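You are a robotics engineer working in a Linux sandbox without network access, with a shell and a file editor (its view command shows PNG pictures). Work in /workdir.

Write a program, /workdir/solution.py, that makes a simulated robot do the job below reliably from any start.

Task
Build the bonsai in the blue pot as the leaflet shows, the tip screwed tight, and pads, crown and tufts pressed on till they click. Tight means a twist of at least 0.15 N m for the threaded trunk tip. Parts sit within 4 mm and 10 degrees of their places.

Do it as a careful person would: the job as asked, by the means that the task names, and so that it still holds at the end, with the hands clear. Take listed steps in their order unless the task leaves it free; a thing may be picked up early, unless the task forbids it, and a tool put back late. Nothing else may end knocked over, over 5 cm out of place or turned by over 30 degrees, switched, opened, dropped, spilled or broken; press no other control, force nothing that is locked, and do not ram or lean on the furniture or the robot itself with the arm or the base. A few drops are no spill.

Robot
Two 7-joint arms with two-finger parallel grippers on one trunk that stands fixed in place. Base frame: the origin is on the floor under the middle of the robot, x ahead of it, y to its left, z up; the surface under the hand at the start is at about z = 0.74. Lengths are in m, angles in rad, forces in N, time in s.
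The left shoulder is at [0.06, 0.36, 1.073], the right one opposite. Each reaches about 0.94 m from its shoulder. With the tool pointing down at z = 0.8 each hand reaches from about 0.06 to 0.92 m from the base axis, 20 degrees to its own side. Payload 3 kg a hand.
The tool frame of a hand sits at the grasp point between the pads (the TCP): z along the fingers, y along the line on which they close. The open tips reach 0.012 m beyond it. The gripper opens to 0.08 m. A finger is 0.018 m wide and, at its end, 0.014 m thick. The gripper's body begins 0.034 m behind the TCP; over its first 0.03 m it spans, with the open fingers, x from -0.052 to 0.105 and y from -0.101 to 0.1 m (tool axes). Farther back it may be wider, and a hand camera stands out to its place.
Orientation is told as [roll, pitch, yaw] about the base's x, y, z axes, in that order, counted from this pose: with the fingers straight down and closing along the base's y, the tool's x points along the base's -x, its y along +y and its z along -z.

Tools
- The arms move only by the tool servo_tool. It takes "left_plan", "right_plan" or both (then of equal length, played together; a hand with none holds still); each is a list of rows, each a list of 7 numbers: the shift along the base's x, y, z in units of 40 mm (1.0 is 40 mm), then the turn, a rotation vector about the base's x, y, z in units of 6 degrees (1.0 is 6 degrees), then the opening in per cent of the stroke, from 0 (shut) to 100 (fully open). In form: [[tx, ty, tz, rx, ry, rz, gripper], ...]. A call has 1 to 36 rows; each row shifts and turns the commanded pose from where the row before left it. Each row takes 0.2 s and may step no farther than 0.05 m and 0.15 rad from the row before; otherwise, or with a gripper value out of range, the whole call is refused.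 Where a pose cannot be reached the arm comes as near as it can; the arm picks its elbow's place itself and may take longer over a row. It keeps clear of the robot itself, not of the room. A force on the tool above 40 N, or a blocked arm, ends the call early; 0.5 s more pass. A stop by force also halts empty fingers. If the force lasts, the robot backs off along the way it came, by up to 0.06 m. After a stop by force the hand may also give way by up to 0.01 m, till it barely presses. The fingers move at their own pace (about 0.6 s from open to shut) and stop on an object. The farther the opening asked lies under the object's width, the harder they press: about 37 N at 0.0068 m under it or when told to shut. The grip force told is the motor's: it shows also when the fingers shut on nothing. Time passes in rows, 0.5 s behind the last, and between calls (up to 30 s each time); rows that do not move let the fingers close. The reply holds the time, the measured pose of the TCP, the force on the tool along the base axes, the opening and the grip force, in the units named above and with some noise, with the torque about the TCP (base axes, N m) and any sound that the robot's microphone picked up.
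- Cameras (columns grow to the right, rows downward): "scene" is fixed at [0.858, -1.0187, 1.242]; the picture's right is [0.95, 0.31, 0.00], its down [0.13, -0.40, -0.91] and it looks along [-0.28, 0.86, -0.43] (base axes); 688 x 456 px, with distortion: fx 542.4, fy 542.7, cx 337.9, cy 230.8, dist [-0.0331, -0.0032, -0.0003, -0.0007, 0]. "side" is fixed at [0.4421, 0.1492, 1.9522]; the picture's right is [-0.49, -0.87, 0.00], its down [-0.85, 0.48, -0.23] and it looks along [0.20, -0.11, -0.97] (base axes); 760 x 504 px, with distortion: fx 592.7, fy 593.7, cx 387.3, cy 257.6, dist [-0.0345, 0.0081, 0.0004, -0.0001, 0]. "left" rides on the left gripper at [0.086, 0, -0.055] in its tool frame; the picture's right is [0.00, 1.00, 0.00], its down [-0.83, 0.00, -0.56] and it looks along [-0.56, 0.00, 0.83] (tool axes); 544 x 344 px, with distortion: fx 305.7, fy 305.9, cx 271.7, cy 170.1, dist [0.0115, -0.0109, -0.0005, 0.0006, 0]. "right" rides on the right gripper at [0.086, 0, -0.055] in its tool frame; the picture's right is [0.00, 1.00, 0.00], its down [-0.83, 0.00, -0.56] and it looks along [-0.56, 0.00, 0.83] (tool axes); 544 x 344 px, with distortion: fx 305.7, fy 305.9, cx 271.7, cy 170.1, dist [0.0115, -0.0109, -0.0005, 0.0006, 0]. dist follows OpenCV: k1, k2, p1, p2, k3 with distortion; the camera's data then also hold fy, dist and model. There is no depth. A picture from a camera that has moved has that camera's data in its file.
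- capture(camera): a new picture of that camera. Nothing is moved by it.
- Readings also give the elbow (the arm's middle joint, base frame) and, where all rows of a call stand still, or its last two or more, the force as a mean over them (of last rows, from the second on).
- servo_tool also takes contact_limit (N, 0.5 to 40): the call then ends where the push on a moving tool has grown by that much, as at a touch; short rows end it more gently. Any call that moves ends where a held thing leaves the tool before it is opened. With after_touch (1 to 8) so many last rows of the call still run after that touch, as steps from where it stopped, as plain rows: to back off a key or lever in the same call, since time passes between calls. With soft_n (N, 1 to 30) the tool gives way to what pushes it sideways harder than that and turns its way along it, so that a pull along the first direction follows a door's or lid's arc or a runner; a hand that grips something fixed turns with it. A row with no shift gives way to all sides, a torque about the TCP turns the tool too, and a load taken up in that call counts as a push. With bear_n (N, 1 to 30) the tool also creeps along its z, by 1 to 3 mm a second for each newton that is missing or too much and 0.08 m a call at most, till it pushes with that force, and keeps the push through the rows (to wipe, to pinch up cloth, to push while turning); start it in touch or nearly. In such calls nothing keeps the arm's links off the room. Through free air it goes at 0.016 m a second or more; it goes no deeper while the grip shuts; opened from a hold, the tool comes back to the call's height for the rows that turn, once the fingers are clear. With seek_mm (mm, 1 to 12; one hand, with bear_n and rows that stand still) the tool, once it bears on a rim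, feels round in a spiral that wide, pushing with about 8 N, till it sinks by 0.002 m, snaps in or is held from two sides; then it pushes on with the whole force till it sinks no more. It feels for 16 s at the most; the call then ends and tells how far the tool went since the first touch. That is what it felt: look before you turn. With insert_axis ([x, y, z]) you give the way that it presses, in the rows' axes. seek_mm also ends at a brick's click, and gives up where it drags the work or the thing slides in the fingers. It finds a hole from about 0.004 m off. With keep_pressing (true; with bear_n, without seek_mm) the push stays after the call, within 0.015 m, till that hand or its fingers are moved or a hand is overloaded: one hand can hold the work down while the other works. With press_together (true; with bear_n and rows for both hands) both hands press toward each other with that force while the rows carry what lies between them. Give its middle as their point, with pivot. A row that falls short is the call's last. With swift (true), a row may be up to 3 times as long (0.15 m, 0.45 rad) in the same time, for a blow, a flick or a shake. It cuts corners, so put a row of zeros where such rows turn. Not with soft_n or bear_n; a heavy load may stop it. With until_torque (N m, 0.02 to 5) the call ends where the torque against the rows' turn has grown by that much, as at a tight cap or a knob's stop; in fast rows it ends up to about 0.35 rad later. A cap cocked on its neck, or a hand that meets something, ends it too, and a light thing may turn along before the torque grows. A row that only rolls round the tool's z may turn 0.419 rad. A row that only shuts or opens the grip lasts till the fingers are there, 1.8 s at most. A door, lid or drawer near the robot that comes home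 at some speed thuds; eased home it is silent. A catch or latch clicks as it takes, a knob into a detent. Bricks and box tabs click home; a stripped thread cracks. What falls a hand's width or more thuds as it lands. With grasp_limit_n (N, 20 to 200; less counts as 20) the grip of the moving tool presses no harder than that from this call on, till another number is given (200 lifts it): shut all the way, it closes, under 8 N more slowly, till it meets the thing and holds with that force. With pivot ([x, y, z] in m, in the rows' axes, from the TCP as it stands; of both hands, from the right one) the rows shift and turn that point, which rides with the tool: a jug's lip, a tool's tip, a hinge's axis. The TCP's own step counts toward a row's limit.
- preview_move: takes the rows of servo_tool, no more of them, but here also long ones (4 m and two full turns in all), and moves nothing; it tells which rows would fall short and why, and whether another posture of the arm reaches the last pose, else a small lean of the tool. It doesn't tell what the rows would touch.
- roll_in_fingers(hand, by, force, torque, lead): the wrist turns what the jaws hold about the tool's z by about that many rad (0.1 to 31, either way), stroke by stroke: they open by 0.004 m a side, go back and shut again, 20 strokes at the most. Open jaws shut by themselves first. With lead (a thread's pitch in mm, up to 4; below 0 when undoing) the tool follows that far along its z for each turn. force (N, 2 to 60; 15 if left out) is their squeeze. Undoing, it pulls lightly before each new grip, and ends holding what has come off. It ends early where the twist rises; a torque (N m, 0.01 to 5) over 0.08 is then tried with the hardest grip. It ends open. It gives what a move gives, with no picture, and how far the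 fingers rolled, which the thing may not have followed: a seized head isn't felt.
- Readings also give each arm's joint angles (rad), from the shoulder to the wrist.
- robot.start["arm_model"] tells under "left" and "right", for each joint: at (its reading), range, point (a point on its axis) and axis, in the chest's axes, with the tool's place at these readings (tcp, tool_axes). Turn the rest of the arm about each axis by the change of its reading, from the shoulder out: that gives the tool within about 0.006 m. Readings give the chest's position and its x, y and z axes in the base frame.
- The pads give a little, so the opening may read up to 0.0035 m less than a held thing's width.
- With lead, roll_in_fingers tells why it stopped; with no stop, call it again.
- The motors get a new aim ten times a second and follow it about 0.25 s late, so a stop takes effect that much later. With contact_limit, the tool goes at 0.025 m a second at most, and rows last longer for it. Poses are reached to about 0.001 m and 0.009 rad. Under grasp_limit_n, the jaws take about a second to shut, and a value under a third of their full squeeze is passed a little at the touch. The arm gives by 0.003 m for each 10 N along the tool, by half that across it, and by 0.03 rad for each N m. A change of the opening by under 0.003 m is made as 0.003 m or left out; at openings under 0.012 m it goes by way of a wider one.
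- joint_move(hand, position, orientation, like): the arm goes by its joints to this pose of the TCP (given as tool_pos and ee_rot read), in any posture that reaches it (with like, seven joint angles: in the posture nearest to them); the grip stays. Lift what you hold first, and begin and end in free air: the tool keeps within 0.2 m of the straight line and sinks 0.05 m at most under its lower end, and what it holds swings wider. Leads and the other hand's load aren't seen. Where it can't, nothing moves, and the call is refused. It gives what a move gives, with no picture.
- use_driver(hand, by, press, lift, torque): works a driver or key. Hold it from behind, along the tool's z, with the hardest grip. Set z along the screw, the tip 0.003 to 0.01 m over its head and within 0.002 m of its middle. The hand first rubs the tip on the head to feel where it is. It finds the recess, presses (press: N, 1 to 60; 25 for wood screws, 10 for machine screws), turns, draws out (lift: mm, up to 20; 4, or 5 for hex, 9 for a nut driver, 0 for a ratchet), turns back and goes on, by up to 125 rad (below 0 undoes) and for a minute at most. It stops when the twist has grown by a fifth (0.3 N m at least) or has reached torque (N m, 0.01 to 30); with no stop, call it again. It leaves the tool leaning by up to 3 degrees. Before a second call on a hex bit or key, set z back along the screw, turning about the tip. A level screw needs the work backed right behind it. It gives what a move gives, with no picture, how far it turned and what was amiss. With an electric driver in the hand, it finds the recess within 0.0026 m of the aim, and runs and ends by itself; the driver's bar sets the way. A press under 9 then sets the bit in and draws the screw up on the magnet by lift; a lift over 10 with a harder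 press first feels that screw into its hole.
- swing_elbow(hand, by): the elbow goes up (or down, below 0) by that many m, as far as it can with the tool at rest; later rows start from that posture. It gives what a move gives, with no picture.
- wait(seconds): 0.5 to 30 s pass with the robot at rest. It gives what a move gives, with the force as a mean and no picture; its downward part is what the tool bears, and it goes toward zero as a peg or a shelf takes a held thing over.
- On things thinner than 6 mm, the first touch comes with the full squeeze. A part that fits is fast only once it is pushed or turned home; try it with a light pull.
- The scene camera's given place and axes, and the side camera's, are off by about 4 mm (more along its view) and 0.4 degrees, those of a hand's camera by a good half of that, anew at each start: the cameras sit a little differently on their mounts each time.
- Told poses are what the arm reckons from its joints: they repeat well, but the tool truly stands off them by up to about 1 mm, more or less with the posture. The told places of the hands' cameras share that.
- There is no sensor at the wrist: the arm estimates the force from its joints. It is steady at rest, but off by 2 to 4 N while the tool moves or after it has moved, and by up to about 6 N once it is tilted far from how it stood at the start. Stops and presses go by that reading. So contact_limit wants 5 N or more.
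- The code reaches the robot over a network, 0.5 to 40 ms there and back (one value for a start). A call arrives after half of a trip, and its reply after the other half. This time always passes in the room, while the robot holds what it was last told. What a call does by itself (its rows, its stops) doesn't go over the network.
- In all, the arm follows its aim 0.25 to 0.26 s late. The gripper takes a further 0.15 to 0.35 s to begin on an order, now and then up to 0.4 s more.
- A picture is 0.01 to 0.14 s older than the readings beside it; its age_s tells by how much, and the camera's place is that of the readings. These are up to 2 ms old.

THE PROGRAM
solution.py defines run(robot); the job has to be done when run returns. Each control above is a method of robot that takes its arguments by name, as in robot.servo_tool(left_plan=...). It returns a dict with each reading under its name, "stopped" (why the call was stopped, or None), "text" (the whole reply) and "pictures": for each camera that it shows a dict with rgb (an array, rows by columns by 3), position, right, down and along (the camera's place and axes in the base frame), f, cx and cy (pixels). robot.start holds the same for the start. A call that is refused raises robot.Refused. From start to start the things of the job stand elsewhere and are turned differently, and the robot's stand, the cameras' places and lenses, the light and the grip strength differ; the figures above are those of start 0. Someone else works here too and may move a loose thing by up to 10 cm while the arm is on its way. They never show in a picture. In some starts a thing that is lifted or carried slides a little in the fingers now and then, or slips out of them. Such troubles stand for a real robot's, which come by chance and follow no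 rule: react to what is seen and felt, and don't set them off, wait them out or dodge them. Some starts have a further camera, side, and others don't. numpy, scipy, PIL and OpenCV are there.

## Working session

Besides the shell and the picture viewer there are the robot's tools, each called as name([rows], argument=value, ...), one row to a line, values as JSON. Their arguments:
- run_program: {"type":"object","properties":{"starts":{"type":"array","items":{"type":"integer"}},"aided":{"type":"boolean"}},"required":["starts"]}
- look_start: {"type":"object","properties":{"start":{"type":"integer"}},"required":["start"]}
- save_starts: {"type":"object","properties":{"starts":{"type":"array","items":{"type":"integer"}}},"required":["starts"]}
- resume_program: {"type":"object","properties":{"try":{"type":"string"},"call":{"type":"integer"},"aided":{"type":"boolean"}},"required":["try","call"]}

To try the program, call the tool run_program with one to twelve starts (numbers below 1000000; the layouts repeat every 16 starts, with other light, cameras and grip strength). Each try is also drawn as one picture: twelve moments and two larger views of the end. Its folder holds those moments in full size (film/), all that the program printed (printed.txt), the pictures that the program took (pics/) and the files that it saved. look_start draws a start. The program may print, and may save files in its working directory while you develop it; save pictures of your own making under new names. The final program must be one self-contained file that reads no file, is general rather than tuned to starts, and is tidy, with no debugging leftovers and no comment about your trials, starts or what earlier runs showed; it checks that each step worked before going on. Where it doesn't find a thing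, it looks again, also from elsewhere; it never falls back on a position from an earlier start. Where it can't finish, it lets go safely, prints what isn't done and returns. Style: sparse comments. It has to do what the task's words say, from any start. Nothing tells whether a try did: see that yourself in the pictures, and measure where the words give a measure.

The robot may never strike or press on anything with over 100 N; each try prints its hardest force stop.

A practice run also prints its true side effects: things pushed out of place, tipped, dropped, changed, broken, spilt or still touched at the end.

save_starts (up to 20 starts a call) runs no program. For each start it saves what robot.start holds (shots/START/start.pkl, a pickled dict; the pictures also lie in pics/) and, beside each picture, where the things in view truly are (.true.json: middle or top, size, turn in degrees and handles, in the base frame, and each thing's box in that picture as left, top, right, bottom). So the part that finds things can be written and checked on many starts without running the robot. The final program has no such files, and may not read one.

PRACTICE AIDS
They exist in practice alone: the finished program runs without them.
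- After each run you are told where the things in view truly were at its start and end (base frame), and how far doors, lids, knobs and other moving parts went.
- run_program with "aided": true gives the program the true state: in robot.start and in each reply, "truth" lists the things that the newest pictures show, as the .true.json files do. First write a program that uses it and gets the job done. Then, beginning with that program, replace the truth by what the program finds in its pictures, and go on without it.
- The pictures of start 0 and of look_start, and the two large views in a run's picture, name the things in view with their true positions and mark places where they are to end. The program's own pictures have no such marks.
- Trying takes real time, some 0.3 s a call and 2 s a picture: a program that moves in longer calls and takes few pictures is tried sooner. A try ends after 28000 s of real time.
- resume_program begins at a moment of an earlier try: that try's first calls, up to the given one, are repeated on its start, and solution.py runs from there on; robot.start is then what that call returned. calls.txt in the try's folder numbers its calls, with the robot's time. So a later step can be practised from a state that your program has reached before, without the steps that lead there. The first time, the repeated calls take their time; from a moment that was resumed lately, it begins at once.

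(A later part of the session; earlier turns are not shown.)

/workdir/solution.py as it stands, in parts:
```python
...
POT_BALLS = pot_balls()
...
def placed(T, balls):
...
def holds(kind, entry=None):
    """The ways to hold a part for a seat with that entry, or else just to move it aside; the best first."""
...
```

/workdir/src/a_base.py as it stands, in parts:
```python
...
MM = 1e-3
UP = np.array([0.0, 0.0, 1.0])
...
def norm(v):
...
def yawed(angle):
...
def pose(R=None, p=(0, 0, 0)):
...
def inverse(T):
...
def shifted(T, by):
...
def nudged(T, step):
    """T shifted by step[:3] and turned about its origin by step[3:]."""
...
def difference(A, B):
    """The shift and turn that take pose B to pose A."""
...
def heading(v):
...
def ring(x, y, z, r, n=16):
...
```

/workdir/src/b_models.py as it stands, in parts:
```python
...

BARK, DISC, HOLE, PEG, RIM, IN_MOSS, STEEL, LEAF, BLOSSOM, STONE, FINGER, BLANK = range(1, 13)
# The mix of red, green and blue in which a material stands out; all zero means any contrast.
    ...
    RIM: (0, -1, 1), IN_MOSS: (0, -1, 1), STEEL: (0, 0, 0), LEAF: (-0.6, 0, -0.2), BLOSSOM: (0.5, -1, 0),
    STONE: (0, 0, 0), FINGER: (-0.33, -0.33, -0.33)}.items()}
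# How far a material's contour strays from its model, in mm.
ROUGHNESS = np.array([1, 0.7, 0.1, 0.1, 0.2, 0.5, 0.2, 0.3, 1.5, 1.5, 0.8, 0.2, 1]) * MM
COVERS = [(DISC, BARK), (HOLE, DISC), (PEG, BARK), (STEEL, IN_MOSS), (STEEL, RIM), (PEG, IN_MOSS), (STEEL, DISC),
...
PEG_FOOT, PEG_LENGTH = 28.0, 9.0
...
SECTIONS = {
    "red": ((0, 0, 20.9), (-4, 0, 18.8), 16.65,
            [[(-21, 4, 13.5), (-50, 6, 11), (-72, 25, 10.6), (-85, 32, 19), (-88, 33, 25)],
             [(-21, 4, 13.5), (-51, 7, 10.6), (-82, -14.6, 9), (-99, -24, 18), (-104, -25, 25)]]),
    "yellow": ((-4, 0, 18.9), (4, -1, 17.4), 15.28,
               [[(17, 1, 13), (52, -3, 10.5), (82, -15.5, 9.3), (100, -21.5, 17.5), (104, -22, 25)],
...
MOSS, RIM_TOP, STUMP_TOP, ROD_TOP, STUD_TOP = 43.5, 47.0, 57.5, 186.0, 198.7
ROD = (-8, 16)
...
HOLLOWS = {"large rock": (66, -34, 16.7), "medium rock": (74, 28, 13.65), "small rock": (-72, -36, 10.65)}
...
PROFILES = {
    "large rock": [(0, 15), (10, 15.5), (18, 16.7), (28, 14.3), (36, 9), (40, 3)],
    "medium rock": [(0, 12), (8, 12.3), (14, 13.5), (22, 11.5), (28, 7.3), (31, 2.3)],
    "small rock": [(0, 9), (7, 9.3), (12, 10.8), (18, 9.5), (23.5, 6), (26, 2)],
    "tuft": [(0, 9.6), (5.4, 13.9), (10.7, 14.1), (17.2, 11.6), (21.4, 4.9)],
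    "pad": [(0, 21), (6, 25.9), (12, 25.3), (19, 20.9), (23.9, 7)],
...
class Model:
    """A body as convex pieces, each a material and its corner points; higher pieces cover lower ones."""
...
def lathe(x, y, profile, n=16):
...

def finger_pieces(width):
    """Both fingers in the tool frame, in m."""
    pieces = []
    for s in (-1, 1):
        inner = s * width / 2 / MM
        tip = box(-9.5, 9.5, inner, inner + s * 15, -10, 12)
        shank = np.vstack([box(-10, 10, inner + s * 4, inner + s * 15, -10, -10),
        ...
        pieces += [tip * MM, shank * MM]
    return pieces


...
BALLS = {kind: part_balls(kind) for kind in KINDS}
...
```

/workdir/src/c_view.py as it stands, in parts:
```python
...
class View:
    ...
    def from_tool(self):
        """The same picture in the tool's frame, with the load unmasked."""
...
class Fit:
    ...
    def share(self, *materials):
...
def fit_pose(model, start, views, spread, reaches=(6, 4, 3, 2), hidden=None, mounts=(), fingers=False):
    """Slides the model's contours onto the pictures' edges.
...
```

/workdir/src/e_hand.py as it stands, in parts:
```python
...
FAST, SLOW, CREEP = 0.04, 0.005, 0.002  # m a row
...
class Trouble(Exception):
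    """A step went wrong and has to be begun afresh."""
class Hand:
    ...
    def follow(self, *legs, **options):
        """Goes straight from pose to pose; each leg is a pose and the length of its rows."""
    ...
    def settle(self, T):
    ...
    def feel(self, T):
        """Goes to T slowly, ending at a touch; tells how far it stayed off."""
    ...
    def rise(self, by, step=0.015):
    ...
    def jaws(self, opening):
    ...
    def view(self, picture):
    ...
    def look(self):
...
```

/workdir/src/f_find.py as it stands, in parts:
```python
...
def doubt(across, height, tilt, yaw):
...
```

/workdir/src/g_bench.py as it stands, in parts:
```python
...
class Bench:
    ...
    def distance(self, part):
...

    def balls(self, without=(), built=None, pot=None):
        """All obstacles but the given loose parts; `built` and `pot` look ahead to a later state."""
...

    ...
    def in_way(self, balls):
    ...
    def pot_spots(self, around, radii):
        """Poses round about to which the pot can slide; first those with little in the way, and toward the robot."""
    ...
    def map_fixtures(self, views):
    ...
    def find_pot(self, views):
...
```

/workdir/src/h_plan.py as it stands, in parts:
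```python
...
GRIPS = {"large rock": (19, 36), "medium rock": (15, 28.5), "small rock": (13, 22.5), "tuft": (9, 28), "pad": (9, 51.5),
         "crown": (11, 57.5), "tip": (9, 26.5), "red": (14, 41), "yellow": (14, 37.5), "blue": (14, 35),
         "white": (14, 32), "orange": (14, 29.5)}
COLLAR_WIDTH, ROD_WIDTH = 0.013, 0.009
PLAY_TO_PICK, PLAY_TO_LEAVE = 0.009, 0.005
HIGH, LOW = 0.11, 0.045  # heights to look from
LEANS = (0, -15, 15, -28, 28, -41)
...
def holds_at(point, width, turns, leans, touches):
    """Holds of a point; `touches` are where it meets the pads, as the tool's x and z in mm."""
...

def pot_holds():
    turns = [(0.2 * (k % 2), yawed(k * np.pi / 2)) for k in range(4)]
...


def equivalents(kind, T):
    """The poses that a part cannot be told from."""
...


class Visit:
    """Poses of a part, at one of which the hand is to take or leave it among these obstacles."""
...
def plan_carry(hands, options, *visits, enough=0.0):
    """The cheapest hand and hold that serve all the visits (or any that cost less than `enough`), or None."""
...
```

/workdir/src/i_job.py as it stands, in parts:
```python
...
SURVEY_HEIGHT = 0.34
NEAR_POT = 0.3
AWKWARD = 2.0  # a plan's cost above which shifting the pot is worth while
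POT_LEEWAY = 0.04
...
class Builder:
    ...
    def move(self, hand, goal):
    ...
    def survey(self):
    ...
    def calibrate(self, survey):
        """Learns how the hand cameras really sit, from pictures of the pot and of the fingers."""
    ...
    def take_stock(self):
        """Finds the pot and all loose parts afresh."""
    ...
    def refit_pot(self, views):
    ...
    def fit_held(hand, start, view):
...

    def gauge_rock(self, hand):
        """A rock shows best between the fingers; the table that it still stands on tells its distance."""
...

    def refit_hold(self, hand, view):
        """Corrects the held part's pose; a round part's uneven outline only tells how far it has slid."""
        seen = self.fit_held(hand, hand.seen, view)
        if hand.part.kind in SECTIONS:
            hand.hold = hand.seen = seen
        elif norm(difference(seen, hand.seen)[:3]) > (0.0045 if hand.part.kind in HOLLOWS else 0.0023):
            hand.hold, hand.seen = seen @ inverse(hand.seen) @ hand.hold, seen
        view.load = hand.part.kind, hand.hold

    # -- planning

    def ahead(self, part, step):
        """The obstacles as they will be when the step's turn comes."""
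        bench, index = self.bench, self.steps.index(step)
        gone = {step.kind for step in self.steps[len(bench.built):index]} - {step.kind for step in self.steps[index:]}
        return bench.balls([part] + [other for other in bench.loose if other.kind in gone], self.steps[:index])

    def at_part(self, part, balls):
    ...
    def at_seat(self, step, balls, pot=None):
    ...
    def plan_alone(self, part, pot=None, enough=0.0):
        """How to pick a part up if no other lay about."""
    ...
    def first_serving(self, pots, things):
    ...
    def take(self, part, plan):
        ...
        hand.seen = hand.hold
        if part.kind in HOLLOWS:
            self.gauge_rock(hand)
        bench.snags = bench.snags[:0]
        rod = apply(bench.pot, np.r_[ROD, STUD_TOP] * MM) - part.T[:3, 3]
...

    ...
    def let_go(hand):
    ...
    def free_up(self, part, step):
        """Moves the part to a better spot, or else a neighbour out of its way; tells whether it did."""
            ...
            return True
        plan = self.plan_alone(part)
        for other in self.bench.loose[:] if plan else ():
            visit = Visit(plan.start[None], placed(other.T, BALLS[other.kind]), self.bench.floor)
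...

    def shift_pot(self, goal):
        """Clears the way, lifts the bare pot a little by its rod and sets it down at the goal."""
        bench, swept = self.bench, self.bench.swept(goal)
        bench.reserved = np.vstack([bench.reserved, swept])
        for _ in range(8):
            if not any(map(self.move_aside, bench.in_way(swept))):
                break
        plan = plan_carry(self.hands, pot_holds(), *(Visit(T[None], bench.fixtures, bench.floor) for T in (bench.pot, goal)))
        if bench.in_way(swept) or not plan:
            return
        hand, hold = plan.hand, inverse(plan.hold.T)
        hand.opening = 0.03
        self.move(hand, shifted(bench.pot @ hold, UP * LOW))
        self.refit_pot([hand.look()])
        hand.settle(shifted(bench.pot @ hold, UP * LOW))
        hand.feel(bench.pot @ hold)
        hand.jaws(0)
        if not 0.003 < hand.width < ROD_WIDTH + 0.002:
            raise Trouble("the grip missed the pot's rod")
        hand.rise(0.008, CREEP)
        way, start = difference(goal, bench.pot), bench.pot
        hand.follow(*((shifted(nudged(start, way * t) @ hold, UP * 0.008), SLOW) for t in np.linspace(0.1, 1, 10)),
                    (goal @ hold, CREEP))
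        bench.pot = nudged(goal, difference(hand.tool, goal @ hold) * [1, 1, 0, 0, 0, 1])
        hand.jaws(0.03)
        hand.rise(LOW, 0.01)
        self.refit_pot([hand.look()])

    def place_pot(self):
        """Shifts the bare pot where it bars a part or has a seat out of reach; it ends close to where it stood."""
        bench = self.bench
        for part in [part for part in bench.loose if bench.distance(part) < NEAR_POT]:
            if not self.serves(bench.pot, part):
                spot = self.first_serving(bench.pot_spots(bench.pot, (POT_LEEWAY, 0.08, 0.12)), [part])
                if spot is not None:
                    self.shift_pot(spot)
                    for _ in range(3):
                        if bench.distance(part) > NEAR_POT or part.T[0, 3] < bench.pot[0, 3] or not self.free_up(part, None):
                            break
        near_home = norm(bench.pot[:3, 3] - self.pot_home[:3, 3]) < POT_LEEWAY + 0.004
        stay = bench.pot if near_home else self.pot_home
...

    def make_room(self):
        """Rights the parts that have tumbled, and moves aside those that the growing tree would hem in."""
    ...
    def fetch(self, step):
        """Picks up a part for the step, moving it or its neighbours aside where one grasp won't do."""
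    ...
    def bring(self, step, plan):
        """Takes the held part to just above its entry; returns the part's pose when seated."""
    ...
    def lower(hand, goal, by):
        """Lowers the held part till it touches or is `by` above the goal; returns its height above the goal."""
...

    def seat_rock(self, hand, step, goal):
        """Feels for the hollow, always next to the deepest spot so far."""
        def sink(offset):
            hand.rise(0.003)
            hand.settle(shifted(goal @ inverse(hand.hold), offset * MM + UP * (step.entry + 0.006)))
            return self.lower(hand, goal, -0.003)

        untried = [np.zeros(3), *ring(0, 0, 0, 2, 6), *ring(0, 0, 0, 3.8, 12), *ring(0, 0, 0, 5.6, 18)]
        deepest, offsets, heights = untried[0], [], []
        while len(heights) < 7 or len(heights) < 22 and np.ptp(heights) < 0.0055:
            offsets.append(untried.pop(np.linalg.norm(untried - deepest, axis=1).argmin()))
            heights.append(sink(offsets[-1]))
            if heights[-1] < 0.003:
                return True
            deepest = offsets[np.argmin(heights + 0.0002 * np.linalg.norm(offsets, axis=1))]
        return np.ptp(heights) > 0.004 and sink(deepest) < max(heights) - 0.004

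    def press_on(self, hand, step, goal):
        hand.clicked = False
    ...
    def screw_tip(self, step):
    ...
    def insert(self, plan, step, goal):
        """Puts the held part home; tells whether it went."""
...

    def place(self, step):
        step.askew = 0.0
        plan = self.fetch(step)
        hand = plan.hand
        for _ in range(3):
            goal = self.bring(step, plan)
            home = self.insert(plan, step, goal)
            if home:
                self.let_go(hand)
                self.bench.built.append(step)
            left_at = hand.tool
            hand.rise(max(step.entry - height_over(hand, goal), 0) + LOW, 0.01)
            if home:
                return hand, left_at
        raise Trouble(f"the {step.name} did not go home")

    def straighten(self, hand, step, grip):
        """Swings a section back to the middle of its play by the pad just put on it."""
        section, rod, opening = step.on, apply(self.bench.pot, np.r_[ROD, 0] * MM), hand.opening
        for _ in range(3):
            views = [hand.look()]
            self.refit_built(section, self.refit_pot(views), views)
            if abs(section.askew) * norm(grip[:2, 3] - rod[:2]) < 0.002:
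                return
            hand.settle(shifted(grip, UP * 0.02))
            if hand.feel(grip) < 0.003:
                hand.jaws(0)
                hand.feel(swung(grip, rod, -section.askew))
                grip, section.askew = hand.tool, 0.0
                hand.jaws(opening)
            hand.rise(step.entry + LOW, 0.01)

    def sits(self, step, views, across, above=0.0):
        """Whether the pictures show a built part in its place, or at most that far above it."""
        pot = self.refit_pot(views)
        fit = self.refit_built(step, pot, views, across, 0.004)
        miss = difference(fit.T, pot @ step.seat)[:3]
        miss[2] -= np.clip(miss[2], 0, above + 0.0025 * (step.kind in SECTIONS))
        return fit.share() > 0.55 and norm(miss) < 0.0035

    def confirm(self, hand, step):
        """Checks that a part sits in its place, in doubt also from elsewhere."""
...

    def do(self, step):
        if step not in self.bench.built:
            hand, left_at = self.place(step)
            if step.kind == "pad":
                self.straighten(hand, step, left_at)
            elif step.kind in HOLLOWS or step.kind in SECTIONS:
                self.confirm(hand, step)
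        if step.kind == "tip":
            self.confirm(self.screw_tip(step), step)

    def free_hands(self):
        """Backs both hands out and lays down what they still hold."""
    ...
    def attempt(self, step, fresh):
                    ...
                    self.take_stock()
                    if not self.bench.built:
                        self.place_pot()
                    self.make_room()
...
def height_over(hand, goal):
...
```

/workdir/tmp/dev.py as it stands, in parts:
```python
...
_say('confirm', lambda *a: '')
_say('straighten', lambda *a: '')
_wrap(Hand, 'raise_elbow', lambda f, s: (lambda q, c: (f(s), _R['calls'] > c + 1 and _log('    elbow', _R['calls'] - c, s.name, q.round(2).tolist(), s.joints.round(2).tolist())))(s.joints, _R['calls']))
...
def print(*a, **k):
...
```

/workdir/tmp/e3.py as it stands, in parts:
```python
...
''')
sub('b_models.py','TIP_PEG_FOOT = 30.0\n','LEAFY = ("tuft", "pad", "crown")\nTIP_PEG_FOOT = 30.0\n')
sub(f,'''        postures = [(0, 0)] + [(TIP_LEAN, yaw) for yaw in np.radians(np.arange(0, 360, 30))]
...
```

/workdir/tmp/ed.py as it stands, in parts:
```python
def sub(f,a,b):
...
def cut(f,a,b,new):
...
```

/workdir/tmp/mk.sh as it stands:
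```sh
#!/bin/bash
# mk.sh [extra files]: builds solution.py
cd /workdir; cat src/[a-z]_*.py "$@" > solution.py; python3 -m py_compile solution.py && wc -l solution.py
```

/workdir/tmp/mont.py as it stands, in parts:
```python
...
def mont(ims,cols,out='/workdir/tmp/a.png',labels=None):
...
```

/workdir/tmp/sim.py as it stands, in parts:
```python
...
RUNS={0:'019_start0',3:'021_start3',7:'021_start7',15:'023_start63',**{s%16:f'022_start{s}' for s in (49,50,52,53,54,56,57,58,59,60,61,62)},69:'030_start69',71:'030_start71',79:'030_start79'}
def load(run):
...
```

```bash
cd /workdir; awk '/== 15 /{f=1} /== 17/{f=0} f' runs/039_start97/log.txt | grep ' pot \[\|straight' | cut -c1-130; echo; awk '/== 13 /{f=1} /== 15/{f=0} f' runs/034_start85/log.txt | grep -v 'held\|part \[\|elbow' | cut -c1-190; echo; grep -h 'lowered\|pressed\|^.*== 1[1-9]' runs/039_start*/log.txt | awk '/== 1[1-9]/{f=1;getline; a=$0; getline; print a " || " $0}' | grep lowered | sed -E 's/\[[0-9|c]+\] +//g; s/\]mm[^|]*//g; s/\(asked -2\)//' | awk '{print}' | head -70 | cut -c1-110 | paste - - 
```

```text
[1205|190|c626]    pot [150] [ 0.1 -0.4  0. ]mm [-0. -0. -0.]deg share 0.76 n570 last 0.76 n570
[1208|191|c630]    pot [150, 151] [ 0.1 -0.1  0.1]mm [-0. -0. -0.]deg share 0.79 n1078 last 0.81 n505
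[1219|191|c635] >> straighten 
[1219|191|c636]    pot [152] [0.  0.1 0.1]mm [-0.  0.  0.]deg share 0.87 n511 last 0.87 n511
[1228|191|c643]    pot [153] [-0.2 -1.2  0.2]mm [-0.   0.  -1.1]deg share 0.83 n543 last 0.83 n543
[1237|191|c650]    pot [154] [-0.7 -0.4  0.3]mm [-0.  0. -1.]deg share 0.83 n559 last 0.83 n559
[1270|193|c671]    pot [157] [-0.8 -1.3 -0.2]mm [ 0.   0.  -1.4]deg share 0.75 n606 last 0.75 n606
[1272|193|c674]    pot [157, 158] [-0.2 -0.  -0. ]mm [-0.  0. -0.]deg share 0.84 n1234 last 0.81 n613
[1284|193|c681] >> straighten 
[1284|193|c682]    pot [159] [0.1 0.1 0. ]mm [-0.  0. -0.]deg share 0.78 n595 last 0.78 n595
[1295|194|c689]    pot [160] [ 0.6 -1.1  0.1]mm [ 0.   0.  -1.5]deg share 0.71 n542 last 0.71 n542
[1304|194|c696]    pot [161] [ 0.3 -0.6  0.1]mm [ 0.   0.  -1.1]deg share 0.71 n548 last 0.71 n548

[862|122|c430] == 13 pad on the yellow section
[862|123|c430] plan pad right cost 0.35 lean -0 w 52 at [0. 0. 5.] drop 0 from [ 492.5 -255.   753.6] z[0.0, 0.0, -1.0] h-80.0 to [566.7 -90.  865.1] z[0.0, 0.0, -1.0] h-30.0
[880|123|c443]   took pad w 0.049 grip 29.9
[884|124|c445]    pot [94] [-0.4 -0.2  0.1]mm [-0.   0.  -0.6]deg share 0.54 n508 last 0.54 n508
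[884|124|c445]    built [94] [-0.5 -0.   0.1]mm [-0.  -0.  -0.8]deg share 0.18 n188 last 0.18 n188
[887|124|c449]    pot [94, 95] [ 0.2 -0.1  0.5]mm [-0.1  0.1 -0. ]deg share 0.53 n1215 last 0.51 n703
[887|124|c449]    built [94, 95] [-0.2  0.1  0.1]mm [ 0.   0.  -0.9]deg share 0.15 n448 last 0.15 n264
[891|124|c451]   lowered to 8.6 (asked -2) off [1.  0.1 8.6]mm [-0.2  0.  -0.3]deg F [3.0, 0.1, -0.1] w 0.049
[913|124|c452]   pressed 19 seek 6 off [-14.8   9.8 -51. ]mm [-0.3 -1.8 -0.3]deg F [1.0, 0.7, 9.7] w 0.0488
[914|124|c453]   pressed 24 seek 0 off [-16.    9.7 -53.1]mm [-0.1 -1.5  0.1]deg F [-7.3, -4.2, 23.4] w 0.0488
[916|124|c454]   pressed 29 seek 0 off [-17.    9.9 -57.2]mm [ 0.5 -1.8  0.5]deg F [-12.3, -4.1, 26.5] w 0.0488
!!! pad on the yellow section: the pad on the yellow section did not click
[968|132|c489] pot [662.3 -80.8 740.2] z[-0.0, 0.0, 1.0] h-171.4 mounts [array([ 0.9, -0.7, -4.4,  2.2,  1.7, -4.2,  3.5]), array([-0.7, -0.3, -4.4,  2.1,  0.9, -1.4,  3.3])]
[968|132|c489] loose 7 [('crown', 675, -495, 0), ('pad', 410, -543, 0), ('pad', 433, -20, 0), ('pad', 475, 85, 0), ('pad', 410, -410, 0), ('pad', 638, -375, 0), ('pad', 388, -145, 0)]
[968|132|c489] >> make_room 
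[968|134|c489] == 13 pad on the yellow section
[968|135|c489] plan pad right cost 0.27 lean -0 w 52 at [0. 0. 5.] drop 0 from [432.5 -20.  753.6] z[0.0, 0.0, -1.0] h-170.0 to [566.4 -88.9 865.7] z[0.0, -0.0, -1.0] h-35.1
[990|135|c500]   took pad w 0.0485 grip 30.2
[996|137|c502]    pot [110] [-0.1 -0.2 -0.1]mm [-0.  0. -0.]deg share 0.55 n550 last 0.55 n550
[996|137|c502]    built [110] [-0.3  0.   0.1]mm [-0.  -0.  -0.5]deg share 0.16 n189 last 0.16 n189
[998|137|c504]    pot [110, 111] [0.  0.1 0.6]mm [-0.1  0.   0. ]deg share 0.57 n1335 last 0.59 n785
[998|137|c504]    built [110, 111] [-0.4  0.   0.2]mm [-0.  -0.  -0.7]deg share 0.20 n445 last 0.20 n256
[1003|137|c508]   lowered to 9.0 (asked -2) off [-0.2  0.   9. ]mm [-0. -0. -0.]deg F [2.8, 1.6, 0.7] w 0.0485
[1019|137|c509]   pressed 19 seek 6 off [-3.1 -4.6 -0.6]mm [ 0.4  0.1 -0. ]deg F [2.3, 0.5, -0.1] w 0.0485
[1022|137|c511] >> confirm 
[1022|137|c512]    pot [112] [-3.   0.4  0.2]mm [-0.1  0.  -1.6]deg share 0.53 n752 last 0.53 n752
[1022|137|c512]    built [112] [-0.2 -0.6 -5.6]mm [0. 0. 0.]deg share 0.72 n104 last 0.72 n104
[1022|137|c512] == 14 pad on the yellow section
[1022|138|c512] plan pad left cost 0.53 lean -0 w 52 at [0. 0. 5.] drop 0 from [475.   85.  753.6] z[0.0, 0.0, -1.0] h80.0 to [ 588.  -139.6  865.1] z[0.0, 0.0, -1.0] h80.0
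[1048|139|c528]   took pad w 0.049 grip 29.6
[1053|140|c530]    pot [115] [0.7 0.5 0.4]mm [-0.  -0.  -0.5]deg share 0.65 n586 last 0.65 n586
[1053|140|c530]    built [115] [-0.1 -0.2  0.1]mm [0.  0.  3.6]deg share 0.79 n126 last 0.79 n126
[1054|141|c532]    pot [115, 116] [-0.   0.1  0.9]mm [-0.1 -0.  -0. ]deg share 0.68 n1461 last 0.70 n872
[1054|141|c532]    built [115, 116] [-0.1 -0.3 -0.1]mm [ 0.  -0.   3.7]deg share 0.84 n313 last 0.87 n190
[1058|141|c534]   lowered to 0.9 (asked -2) off [0.2 0.1 0.9]mm [-0.  -0.   0.1]deg F [-0.7, 2.0, 7.1] w 0.0483
[1060|141|c535]   pressed 19 seek 0 off [ 0.2 -0.1  0.6]mm [-0.  -0.1  0.1]deg F [-4.3, 5.7, 17.5] w 0.0483
[1060|141|c536]     left stopped: None | heard snap F [-6.0, 8.2, 23.8] w 0.0483 z 0.8655 []
[1062|141|c536]   pressed 24 seek 0 off [ 0.2 -0.2 -0.4]mm [-0.1 -0.1  0.2]deg F [-6.0, 8.2, 23.8] w 0.0483
[1066|141|c538] >> confirm 
[1066|141|c539]    pot [117] [ 0.1 -0.4  0.5]mm [-0.   0.   0.4]deg share 0.68 n670 last 0.68 n670
[1066|141|c539]    built [117] [ 0.5 -0.1  1.7]mm [-0.   0.  -0.1]deg share 0.66 n121 last 0.66 n121

lowered to 8.0  off [0.1 0.4 8. || pressed 19 seek 6 off [-1.3 -0.5 -0.5	lowered to 7.1  off [-0.2  0.4  7.1|| pressed 19 seek 6 off [-0.9 -0.   0.2
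lowered to -0.5  off [ 0.  -0.5 -0.5|| pressed 19 seek 0 off [-0.2 -0.6 -1.7	lowered to 8.4  off [ 0.2 -0.3  8.4|| pressed 19 seek 6 off [0.4 1.1 0.6
lowered to 7.8  off [-0.2  0.1  7.8|| pressed 19 seek 6 off [-1.3 -0.9 -0.2	lowered to 1.5  off [-0.5  0.2  1.5|| pressed 19 seek 0 off [-0.4  0.1 -0.2
lowered to 7.1  off [-0.4  0.3  7.1|| pressed 19 seek 6 off [-1.   0.2  0.3	lowered to 6.8  off [-1.  -0.3  6.8|| pressed 19 seek 6 off [-1.9 -0.7 -0.5
lowered to 8.1  off [0.2 0.2 8.1|| pressed 19 seek 6 off [-1.3  0.1  0.3	lowered to 0.2  off [0.6 0.  0.2|| pressed 19 seek 0 off [ 1.1  0.1 -1.2
lowered to 1.1  off [-0.1  0.6  1.1|| pressed 19 seek 0 off [-0.1  0.7 -0.6	lowered to 1.6  off [ 0.1 -1.4  1.6|| pressed 19 seek 0 off [ 0.4 -1.2 -0.1
lowered to 0.2  off [0.6 0.8 0.2|| pressed 19 seek 0 off [ 1.   1.  -1.1	lowered to 6.7  off [-0.2  0.3  6.7|| pressed 19 seek 6 off [-0.  -1.3 -1.6
lowered to 0.4  off [ 1.  -0.5  0.4|| pressed 19 seek 0 off [ 1.2 -0.5 -0.6	lowered to 0.7  off [ 0.6 -0.9  0.7|| pressed 19 seek 0 off [ 1.  -1.1 -0.7
lowered to 5.7  off [ 0.6 -0.9  5.7|| pressed 19 seek 6 off [-2.  -1.8  1.1	lowered to 7.3  off [-0.3 -0.3  7.3|| pressed 19 seek 6 off [-0.7 -1.2 -0.5
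lowered to 7.5  off [-0.   0.1  7.5|| pressed 19 seek 6 off [-0.5  0.7  0.5	lowered to 0.7  off [0.7 0.1 0.7|| pressed 19 seek 0 off [ 0.9 -0.1 -0. 
lowered to 6.4  off [-0.3 -0.3  6.4|| pressed 19 seek 6 off [-1.9 -0.6  1.2	lowered to 8.1  off [-0.5  0.1  8.1|| pressed 19 seek 6 off [-1.4  0.9  0.4
lowered to 1.4  off [0.7 0.2 1.4|| pressed 19 seek 0 off [1.2 0.2 0.1	lowered to 8.6  off [0.5 0.3 8.6|| pressed 19 seek 6 off [-0.7 -1.1  0.4
lowered to 1.8  off [ 1.  -0.9  1.8|| pressed 19 seek 0 off [ 1.1 -1.1  0.6	lowered to 1.8  off [ 0.5 -0.6  1.8|| pressed 19 seek 0 off [ 0.8 -1.2  0.7
lowered to 9.0  off [0.2 0.1 9. || pressed 19 seek 6 off [-0.5 -2.7 -0.6	lowered to 6.0  off [0.4 0.7 6. || pressed 19 seek 6 off [ 0.3  2.2 -1.6
lowered to 0.3  off [0.9 0.  0.3|| pressed 19 seek 0 off [ 0.7 -0.2 -0.9	lowered to 0.7  off [ 0.2 -0.5  0.7|| pressed 19 seek 0 off [ 0.5 -0.7 -0.5
lowered to 8.3  off [0.2 0.9 8.3|| pressed 19 seek 6 off [-0.6  0.7  1.1	lowered to 5.1  off [ 1.2 -0.9  5.1|| pressed 19 seek 6 off [ 2.4 -5.9  1.1
lowered to 1.3  off [-0.3 -0.3  1.3|| pressed 19 seek 0 off [ 1.2 -0.6 -0.1	lowered to 8.3  off [0.5 0.2 8.3|| pressed 19 seek 6 off [ 0.9 -1.2  0.2
lowered to 9.2  off [-0.1 -0.1  9.2|| pressed 19 seek 6 off [ 0.6 -2.3  0.5	lowered to 8.2  off [-0.5 -0.2  8.2|| pressed 19 seek 6 off [-0.8 -1.8  0. 
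lowered to 6.4  off [-0.4  0.   6.4|| pressed 19 seek 6 off [-1.1 -0.1 -0.5	lowered to 6.5  off [-0.  -0.   6.5|| pressed 19 seek 6 off [-0.4 -0.7 -0.8
lowered to 8.8  off [-0.   0.8  8.8|| pressed 19 seek 6 off [-2.3 -0.5 -0.3	== 14 pad on the yellow section || lowered to 1.2  off [ 0.9 -1.6  1.2
lowered to 1.6  off [-0.  -0.3  1.6|| pressed 19 seek 0 off [ 0.2 -0.9  0.1	lowered to 1.1  off [-0.3  0.   1.1|| pressed 19 seek 0 off [-0.5  0.1 -0.4
lowered to 8.3  off [-0.5 -0.4  8.3|| pressed 19 seek 6 off [-0.6 -1.3  0.5	lowered to 1.2  off [0.1 0.1 1.2|| pressed 19 seek 0 off [-0.  -0.1  0.1
lowered to 10.0  off [-0.2 -0.2 10. || pressed 19 seek 6 off [-2.6 -1.9  0.4	lowered to 6.4  off [-0.   0.2  6.4|| pressed 19 seek 6 off [-0.2  0.3 -0.5
lowered to 1.5  off [ 0.8 -0.1  1.5|| pressed 19 seek 0 off [1.1 0.  1.2	lowered to 7.0  off [ 0.1 -0.2  7. || pressed 19 seek 6 off [-1.  -0.9  1.5
lowered to 1.1  off [-0.1  0.7  1.1|| pressed 19 seek 0 off [0.2 0.7 0.8	lowered to 0.1  off [0.4 0.9 0.1|| pressed 19 seek 0 off [ 1.3  1.1 -1.3
lowered to 1.0  off [-0.2 -0.1  1. || pressed 19 seek 0 off [ 1.1 -0.  -0.5	lowered to 1.3  off [0.4 0.1 1.3|| pressed 19 seek 0 off [ 0.2  0.5 -0.2
lowered to 1.1  off [ 0.5 -0.   1.1|| pressed 19 seek 0 off [ 0.6 -0.2 -0.3	lowered to 6.2  off [ 0.1 -1.1  6.2|| pressed 19 seek 6 off [ 0.  -1.3 -0.1
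== 11 pad on the red section || lowered to 1.3  off [0.8 0.8 1.3	lowered to 6.5  off [-0.6  0.8  6.5|| pressed 19 seek 6 off [-0.9  0.8 -0.1
lowered to 1.1  off [ 0.3 -0.4  1.1|| pressed 19 seek 0 off [ 0.2 -0.  -0.1	lowered to 1.4  off [-1.   0.5  1.4|| pressed 19 seek 0 off [-0.8  0.5  1. 
lowered to 0.7  off [0.  0.1 0.7|| pressed 19 seek 0 off [ 0.3 -0.1 -0.7	lowered to 1.0  off [0.3 1.  1. || pressed 19 seek 0 off [ 0.6  1.1 -0.2
lowered to 1.5  off [0.5 0.1 1.5|| pressed 19 seek 0 off [0.6 0.4 1.1	lowered to 7.0  off [ 0.2 -0.9  7. || pressed 19 seek 6 off [-0.2 -2.2  1.5
lowered to 1.3  off [-0.2 -0.1  1.3|| pressed 19 seek 0 off [-0.4 -0.3  0.2	
```

```bash
cd /workdir; cat tmp/ed.py; cat > tmp/e30.py <<'E'
from ed import *
sub('b_models','BARK, DISC, HOLE, PEG, RIM, IN_MOSS, STEEL, LEAF, BLOSSOM, STONE, FINGER, BLANK = range(1, 13)','BARK, DISC, HOLE, PEG, RIM, IN_MOSS, STEEL, LEAF, BLOSSOM, STONE, FOOT, FINGER, BLANK = range(1, 14)')
sub('b_models','STONE: (0, 0, 0), FINGER','STONE: (0, 0, 0), FOOT: (0, 0, 0), FINGER')
sub('b_models','1.5, 1.5, 0.8, 0.2, 1])','1.5, 1.5, 0.8, 0.2, 0.2, 1])')
sub('b_models','''def finger_pieces(width):''','''def foot_model(rock):
    """A rock's round foot; its uneven body only hides things."""
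    radius = HOLLOWS[rock][2]
    body = [(8, radius + 1)] + [(z, r + 1.5) for z, r in PROFILES[rock][2:]]
    return Model([(FOOT, lathe(0, 0, [(1, radius - 0.55), (7, radius + 0.45)], 48)), (BLANK, lathe(0, 0, body, 24))])


def finger_pieces(width):''')
cut('i_job','    def gauge_rock(self, hand):','    # -- planning','''    def refit_hold(self, hand, view):
        """Corrects the held part's pose; a round part's uneven outline only tells how far it has slid."""
        kind, seen = hand.part.kind, self.fit_held(hand, hand.seen, view)
        if kind in SECTIONS:
            hand.hold = hand.seen = seen
        elif norm(difference(seen, hand.seen)[:3]) > (0.0045 if kind in HOLLOWS else 0.0023):
            hand.hold, hand.seen = seen @ inverse(hand.seen) @ hand.hold, seen
        if kind in HOLLOWS:
            foot = fit_pose(foot_model(kind), hand.hold, [view.from_tool()], doubt(0.002, 0.002, 0.001, 0.001),
                            (14, 10, 6, 4, 3, 2))
            if len(foot.seen) > 15 and foot.share() > 0.75:
                hand.hold = pose(hand.hold[:3, :3], foot.T[:3, 3])
        view.load = kind, hand.hold

''')
sub('i_job','''        if part.kind in HOLLOWS:
            self.gauge_rock(hand)
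''','')
cut('i_job','    def seat_rock(self, hand, step, goal):','    def press_on(','''    def seat_rock(self, hand, step, goal):
        """Feels for the hollow, always next to the deepest spot so far."""
        untried = [np.zeros(3), *ring(0, 0, 0, 1.8, 6), *ring(0, 0, 0, 3.5, 12)]
        deepest, offsets, heights = untried[0], [], []
        for _ in range(6):
            offsets.append(untried.pop(np.linalg.norm(untried - deepest, axis=1).argmin()))
            hand.settle(shifted(goal @ inverse(hand.hold), offsets[-1] * MM + UP * (step.entry + 0.008)))
            heights.append(self.lower(hand, goal, -0.002))
            if heights[-1] < 0.003:
                return True
            hand.rise(0.012, SLOW)
            if abs(hand.width - hand.gripped) > 0.002:
                raise Trouble(f"the {step.kind} has turned in the fingers")
            self.refit_hold(hand, hand.look())
            deepest = offsets[np.argmin(heights + 0.0002 * np.linalg.norm(offsets, axis=1))]
        return False

''')
cut('i_job','    def place(self, step):','    def sits(','''    def place(self, step):
        step.askew = 0.0
        plan = self.fetch(step)
        hand = plan.hand
        for _ in range(3):
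            goal = self.bring(step, plan)
            home = self.insert(plan, step, goal)
            if home:
                self.let_go(hand)
                self.bench.built.append(step)
            hand.rise(max(step.entry - height_over(hand, goal), 0) + LOW, 0.01)
            if home:
                return hand
        raise Trouble(f"the {step.name} did not go home")

    def straighten(self, step):
        """Turns a section to the middle of its play: the jaws shut on a twig's end where that belongs."""
        bench = self.bench
        for _ in range(2):
            if abs(step.askew) * max(norm(nodes[-1][:2]) for nodes in SECTIONS[step.kind][3]) < 1.8:
                return
            visit = Visit((bench.pot @ step.place)[None], bench.balls(), bench.floor, 0.024)
            plan = plan_carry(self.hands, swinging_holds(step.kind), visit)
            if plan is None:
                return
            hand = plan.hand
            hand.opening = plan.hold.width + visit.play
            self.move(hand, shifted(plan.goal @ inverse(plan.hold.T), UP * LOW))
            tool = self.refit_pot([hand.look()]) @ step.place @ inverse(plan.hold.T)
            hand.settle(shifted(tool, UP * 0.02))
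            if hand.feel(tool) < 0.003:
                hand.settle(tool)
                hand.jaws(plan.hold.width - 0.001)
                hand.jaws(plan.hold.width + visit.play)
                step.askew = 0.0
            hand.rise(HIGH, 0.01)
            self.confirm(hand, step)

''')
cut('i_job','    def do(self, step):','    def free_hands(','''    def do(self, step):
        if step not in self.bench.built:
            hand = self.place(step)
            if step.kind in HOLLOWS or step.kind in SECTIONS:
                self.confirm(hand, step)
        if step.kind in SECTIONS:
            self.straighten(step)
        if step.kind == "tip":
            self.confirm(self.screw_tip(step), step)

''')
sub('i_job','''                    if not self.bench.built:
                        self.place_pot()''','''                    if step not in self.bench.built:
                        self.place_pot()''')
cut('h_plan','def pot_holds():','def equivalents(','''def swinging_holds(kind):
    """Holds of a twig's collar that close round the rod's axis."""
    options = []
    for x, y, _ in (nodes[-1] for nodes in SECTIONS[kind][3]):
        turns = [(abs(off), yawed(off + flip - heading((x, y)))) for off in (0, -0.3, 0.3) for flip in (0, np.pi)]
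        options += holds_at(np.array([x, y, PEG_FOOT - 1.5]) * MM, COLLAR_WIDTH, turns, LEANS, [(0, 7)])
    return sorted(options, key=lambda hold: hold.cost)


def pot_holds(built):
    """Holds of the pot by the highest thing that is fast on it: the rod, its stud or the tip."""
    kinds, handle = [step.kind for step in built], (ROD_TOP - 11, ROD_WIDTH, 2.5)
    if "tip" in kinds:
        handle = ROD_TOP + 12, GRIPS["tip"][1] * MM, 5
    elif "orange" in kinds:
        handle = STUD_TOP - 4, STUD_WIDTH, 8
    height, width, touch = handle
    turns = [(0.2 * (k % 2), yawed(k * np.pi / 2)) for k in range(4)]
    options = holds_at(np.r_[ROD, height] * MM, width, turns, (0, -15, 15, -28), [(0, touch)])
    return sorted(options, key=lambda hold: hold.cost)


''')
sub('h_plan','COLLAR_WIDTH, ROD_WIDTH = 0.013, 0.009','COLLAR_WIDTH, ROD_WIDTH, STUD_WIDTH = 0.013, 0.009, 0.007')
cut('i_job','    def shift_pot(self, goal):','    def make_room(','''    def shift_pot(self, goal):
        """Clears the way, lifts the pot a little and sets it down at the goal."""
        bench, swept = self.bench, self.bench.swept(goal)
        bench.reserved = np.vstack([bench.reserved, swept])
        for _ in range(8):
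            if not any(map(self.move_aside, bench.in_way(swept))):
                break
        visits = [Visit(T[None], bench.balls(bench.loose, pot=T), bench.floor, 0.02) for T in (bench.pot, goal)]
        plan = plan_carry(self.hands, pot_holds(bench.built), *visits)
        if bench.in_way(swept) or not plan:
            return
        hand, hold, opening = plan.hand, inverse(plan.hold.T), plan.hold.width + 0.02
        hand.opening = opening
        self.move(hand, shifted(bench.pot @ hold, UP * LOW))
        self.refit_pot([hand.look()])
        hand.settle(shifted(bench.pot @ hold, UP * LOW))
        hand.feel(bench.pot @ hold)
        hand.jaws(0)
        if not plan.hold.width - 0.006 < hand.width < plan.hold.width + 0.002:
            raise Trouble("the grip missed the pot")
        hand.rise(0.008, CREEP)
        way, start = difference(goal, bench.pot), bench.pot
        hand.follow(*((shifted(nudged(start, way * t) @ hold, UP * 0.008), SLOW) for t in np.linspace(0.1, 1, 10)),
                    (goal @ hold, CREEP))
        bench.pot = nudged(goal, difference(hand.tool, goal @ hold) * [1, 1, 0, 0, 0, 1])
        hand.jaws(opening)
        hand.rise(LOW, 0.01)
        self.refit_pot([hand.look()])

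    def unbar(self, part):
        """Shifts the pot off a part that it bars, and takes the part out from behind it."""
        bench = self.bench
        spot = self.first_serving([bench.pot, *bench.pot_spots(bench.pot, POT_SHIFTS)], [part])
        if spot is not None and spot is not bench.pot:
            self.shift_pot(spot)
            for _ in range(3):
                if bench.distance(part) > NEAR_POT or part.T[0, 3] < bench.pot[0, 3] or not self.free_up(part, None):
                    break

    def place_pot(self):
        """Shifts the pot where it bars a part or has a seat out of reach; it ends as near its home as will do."""
        bench = self.bench
        for part in [part for part in bench.loose if bench.distance(part) < NEAR_POT and not part.perched]:
            self.unbar(part)
        near_home = norm(bench.pot[:3, 3] - self.pot_home[:3, 3]) < POT_SHIFTS[0] + 0.004
        stay = bench.pot if near_home or bench.built else self.pot_home
        things = [step for step in self.steps[len(bench.built):] if step.kind not in SECTIONS] + [
            part for part in bench.loose if bench.distance(part) < NEAR_POT and part.T[0, 3] > bench.pot[0, 3] - 0.05]
        spot = self.first_serving([stay], things)
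        for radius in POT_SHIFTS:
            if spot is None:
                spot = self.first_serving(bench.pot_spots(self.pot_home, [radius]), things, radius == POT_SHIFTS[0])
        spot = stay if spot is None else spot
        if spot is not bench.pot:
            self.shift_pot(spot)
        bench.reserved = bench.reserved[:0]

''')
E
python3 - <<'E'
import re
s=open('/workdir/tmp/e30.py').read()
print(len(s))
E
```

```text
def sub(f,a,b):
    s=open('/workdir/src/'+f).read(); assert s.count(a)==1,(f,a,s.count(a)); open('/workdir/src/'+f,'w').write(s.replace(a,b))
def cut(f,a,b,new):
    s=open('/workdir/src/'+f).read(); i=s.index(a); j=s.index(b,i) if b else len(s); open('/workdir/src/'+f,'w').write(s[:i]+new+s[j:])
9499
```

```bash
cd /workdir; python3 - <<'E'
s=open('tmp/e30.py').read()
import re
s=re.sub(r"(sub|cut)\('([a-z]_[a-z]+)'",r"\1('\2.py'",s)
s=s.replace('''self.first_serving([bench.pot, *bench.pot_spots(bench.pot, POT_SHIFTS)], [part])''','''self.first_serving(chain([bench.pot], bench.pot_spots(bench.pot, POT_SHIFTS)), [part])''')
a=s.index("        spot = self.first_serving([stay], things)\n"); b=s.index("        spot = stay if spot is None else spot")
s=s[:a]+'''        spot = None
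        if not bench.built:
            spot = self.first_serving(chain([stay], bench.pot_spots(self.pot_home, POT_SHIFTS[:1])), things, AWKWARD)
        if spot is None:
            spot = self.first_serving(chain([stay], bench.pot_spots(self.pot_home, POT_SHIFTS)), things)
'''+s[b:]
s+='''
sub('a_base.py','from itertools import combinations, product','from itertools import chain, combinations, product')
sub('g_bench.py','        return [T for _, T in sorted(spots, key=lambda spot: spot[0])]','        yield from (T for _, T in sorted(spots, key=lambda spot: spot[0]))')
sub('i_job.py','POT_LEEWAY = 0.04','POT_SHIFTS = (0.04, 0.08, 0.12)')
sub('i_job.py',"AWKWARD = 2.0  # a plan's cost above which shifting the pot is worth while","AWKWARD, FEASIBLE = 2.0, 9.0  # costs of a plan; for an awkward one the bare pot is rather shifted")
cut('i_job.py','    def plan_alone(','    # -- carrying',\'\'\'    def plan_alone(self, part, pot=None, enough=0.0):
        """How to pick a part up if no other lay about, with some room to spare at the pot."""
        bench, pot = self.bench, self.bench.pot if pot is None else pot
        balls = np.vstack([bench.balls(bench.loose, pot=pot), placed(pot, POT_BALLS) + [0, 0, 0, 0.003 * (enough > 0)]])
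        return plan_carry(self.hands, holds(part.kind), self.at_part(part, balls), enough=enough)

    def serves(self, pot, thing, limit):
        """Whether a part can be picked up, or a step's seat be reached at that cost, with the pot standing so."""
        if isinstance(thing, Part):
            return self.plan_alone(thing, pot, FEASIBLE) is not None
        balls = self.bench.balls(self.bench.loose, self.steps[:self.steps.index(thing)], pot)
        plan = plan_carry(self.hands, holds(thing.kind, thing.entry), self.at_seat(thing, balls, pot), enough=limit)
        return plan is not None and plan.cost < limit

    def first_serving(self, pots, things, limit=FEASIBLE):
        for pot in pots:
            failed = next((thing for thing in things if not self.serves(pot, thing, limit)), None)
            if failed is None:
                return pot
            things = [failed] + [thing for thing in things if thing is not failed]
        return None

\'\'\')
sub('i_job.py','self.plan(part, step, enough=9)','self.plan(part, step, FEASIBLE)')
sub('i_job.py',\'\'\'        bench, views = self.bench, self.survey()
        bench.map_fixtures(views)
        if not bench.find_pot(views):
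            raise Trouble("the pot was not found")
        if self.pot_home is None:
            self.calibrate(views)
\'\'\',\'\'\'        bench, before, views = self.bench, self.bench.pot, self.survey()
        bench.map_fixtures(views)
        if not bench.find_pot(views):
            raise Trouble("the pot was not found")
        if self.pot_home is None:
            self.calibrate(views)
        elif norm(bench.pot[:2, 3] - before[:2, 3]) > 0.02:
            self.pot_home = bench.pot
\'\'\')
sub('i_job.py',\'\'\'                self.take_stock()
        return bool(plan)\'\'\',\'\'\'                home = self.pot_home
                self.take_stock()
                if self.pot_home is not home:
                    raise Trouble("the pot has been moved")
        return bool(plan)\'\'\')
'''
open('tmp/e30.py','w').write(s)
E
cd tmp; python3 e30.py && cd .. && sed -i "s/_say('straighten', lambda \*a: '')/_say('straighten', lambda s, st: round(np.degrees(st.askew), 1))/" tmp/dev.py && bash tmp/mk.sh tmp/dev.py; grep -n 'POT_LEEWAY\|Chain\b' solution.py | head
```

```text
2327 solution.py
615:class Chain:
737:        self.chain = Chain(robot.start["arm_model"][name], chest)
```

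```bash
cd /workdir/tmp; cat > e31.py <<'E'
from ed import *
cut('i_job.py','    def plan_alone(','    def first_serving(','''    def serves(self, pot, thing, limit):
        """Whether a part can be picked up with room to spare, or a seat be reached at that cost, with the pot there."""
        bench = self.bench
        if isinstance(thing, Part):
            balls = np.vstack([bench.balls(bench.loose, pot=pot), placed(pot, POT_BALLS) + [0, 0, 0, 0.003]])
            return plan_carry(self.hands, holds(thing.kind), self.at_part(thing, balls), enough=FEASIBLE) is not None
        balls = bench.balls(bench.loose, self.steps[:self.steps.index(thing)], pot)
        plan = plan_carry(self.hands, holds(thing.kind, thing.entry), self.at_seat(thing, balls, pot), enough=limit)
        return plan is not None and plan.cost < limit

''')
sub('i_job.py','        plan = self.plan_alone(part)\n','        plan = plan_carry(self.hands, holds(part.kind), self.at_part(part, self.bench.balls(self.bench.loose)))\n')
sub('i_job.py','''        for part in [part for part in bench.loose if bench.distance(part) < NEAR_POT and not part.perched]:
            self.unbar(part)''','''        for part in bench.near_pot():
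            self.unbar(part)''')
sub('i_job.py','''        things = [step for step in self.steps[len(bench.built):] if step.kind not in SECTIONS] + [
            part for part in bench.loose if bench.distance(part) < NEAR_POT and part.T[0, 3] > bench.pot[0, 3] - 0.05]
''','''        things = [step for step in self.steps[len(bench.built):] if step.kind not in SECTIONS]
        things += [part for part in bench.near_pot() if part.T[0, 3] > bench.pot[0, 3] - 0.05]
''')
sub('i_job.py','if bench.distance(part) > NEAR_POT or part.T[0, 3]','if part not in bench.near_pot() or part.T[0, 3]')
sub('i_job.py','NEAR_POT = 0.3\n','')
sub('g_bench.py','''    def balls(self, without=()''','''    def near_pot(self):
        return [part for part in self.loose if self.distance(part) < 0.3 and not part.perched]

    def balls(self, without=()''')
E
python3 e31.py; cd ..; bash tmp/mk.sh tmp/dev.py; cd tmp; cat > q26.py <<'E'
from sim import *
import matplotlib; matplotlib.use('Agg')
E
python3 -c "import matplotlib" 2>&1; cat > q26.py <<'E'
from sim import *
ims=[];lab=[]
def draw(B,S=400):
    b=B.bench; im=np.full((int(.85*S),int(1.5*S),3),255,np.uint8); P=lambda p:(int((.75-p[1])*S),int((1.08-p[0])*S))
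    cv2.rectangle(im,P(b.table[0]),P(b.table[1]),(200,200,200))
    for q in b.fixtures[::3]: cv2.circle(im,P(q),1,(150,190,220),-1)
    for q in placed(b.pot,POT_BALLS): cv2.circle(im,P(q),1,(200,80,0),-1)
    for p in b.loose:
        c={'pad':(0,120,0),'crown':(0,220,100),'tuft':(200,0,220),'tip':(0,0,255)}.get(p.kind,(120,120,120) if 'rock' in p.kind else (20,60,100))
        for q in placed(p.T,BALLS[p.kind]): cv2.circle(im,P(q),1,c,-1)
    return im
if __name__=='__main__':
  for L in range(16):
    B=load(RUNS[L]); ims.append(draw(B,300)); lab.append(str(L))
  mont(ims,4,labels=lab)
E
python3 q26.py
```

```text
2325 solution.py
Traceback (most recent call last):
  File "<string>", line 1, in <module>
    import matplotlib
ModuleNotFoundError: No module named 'matplotlib'
```

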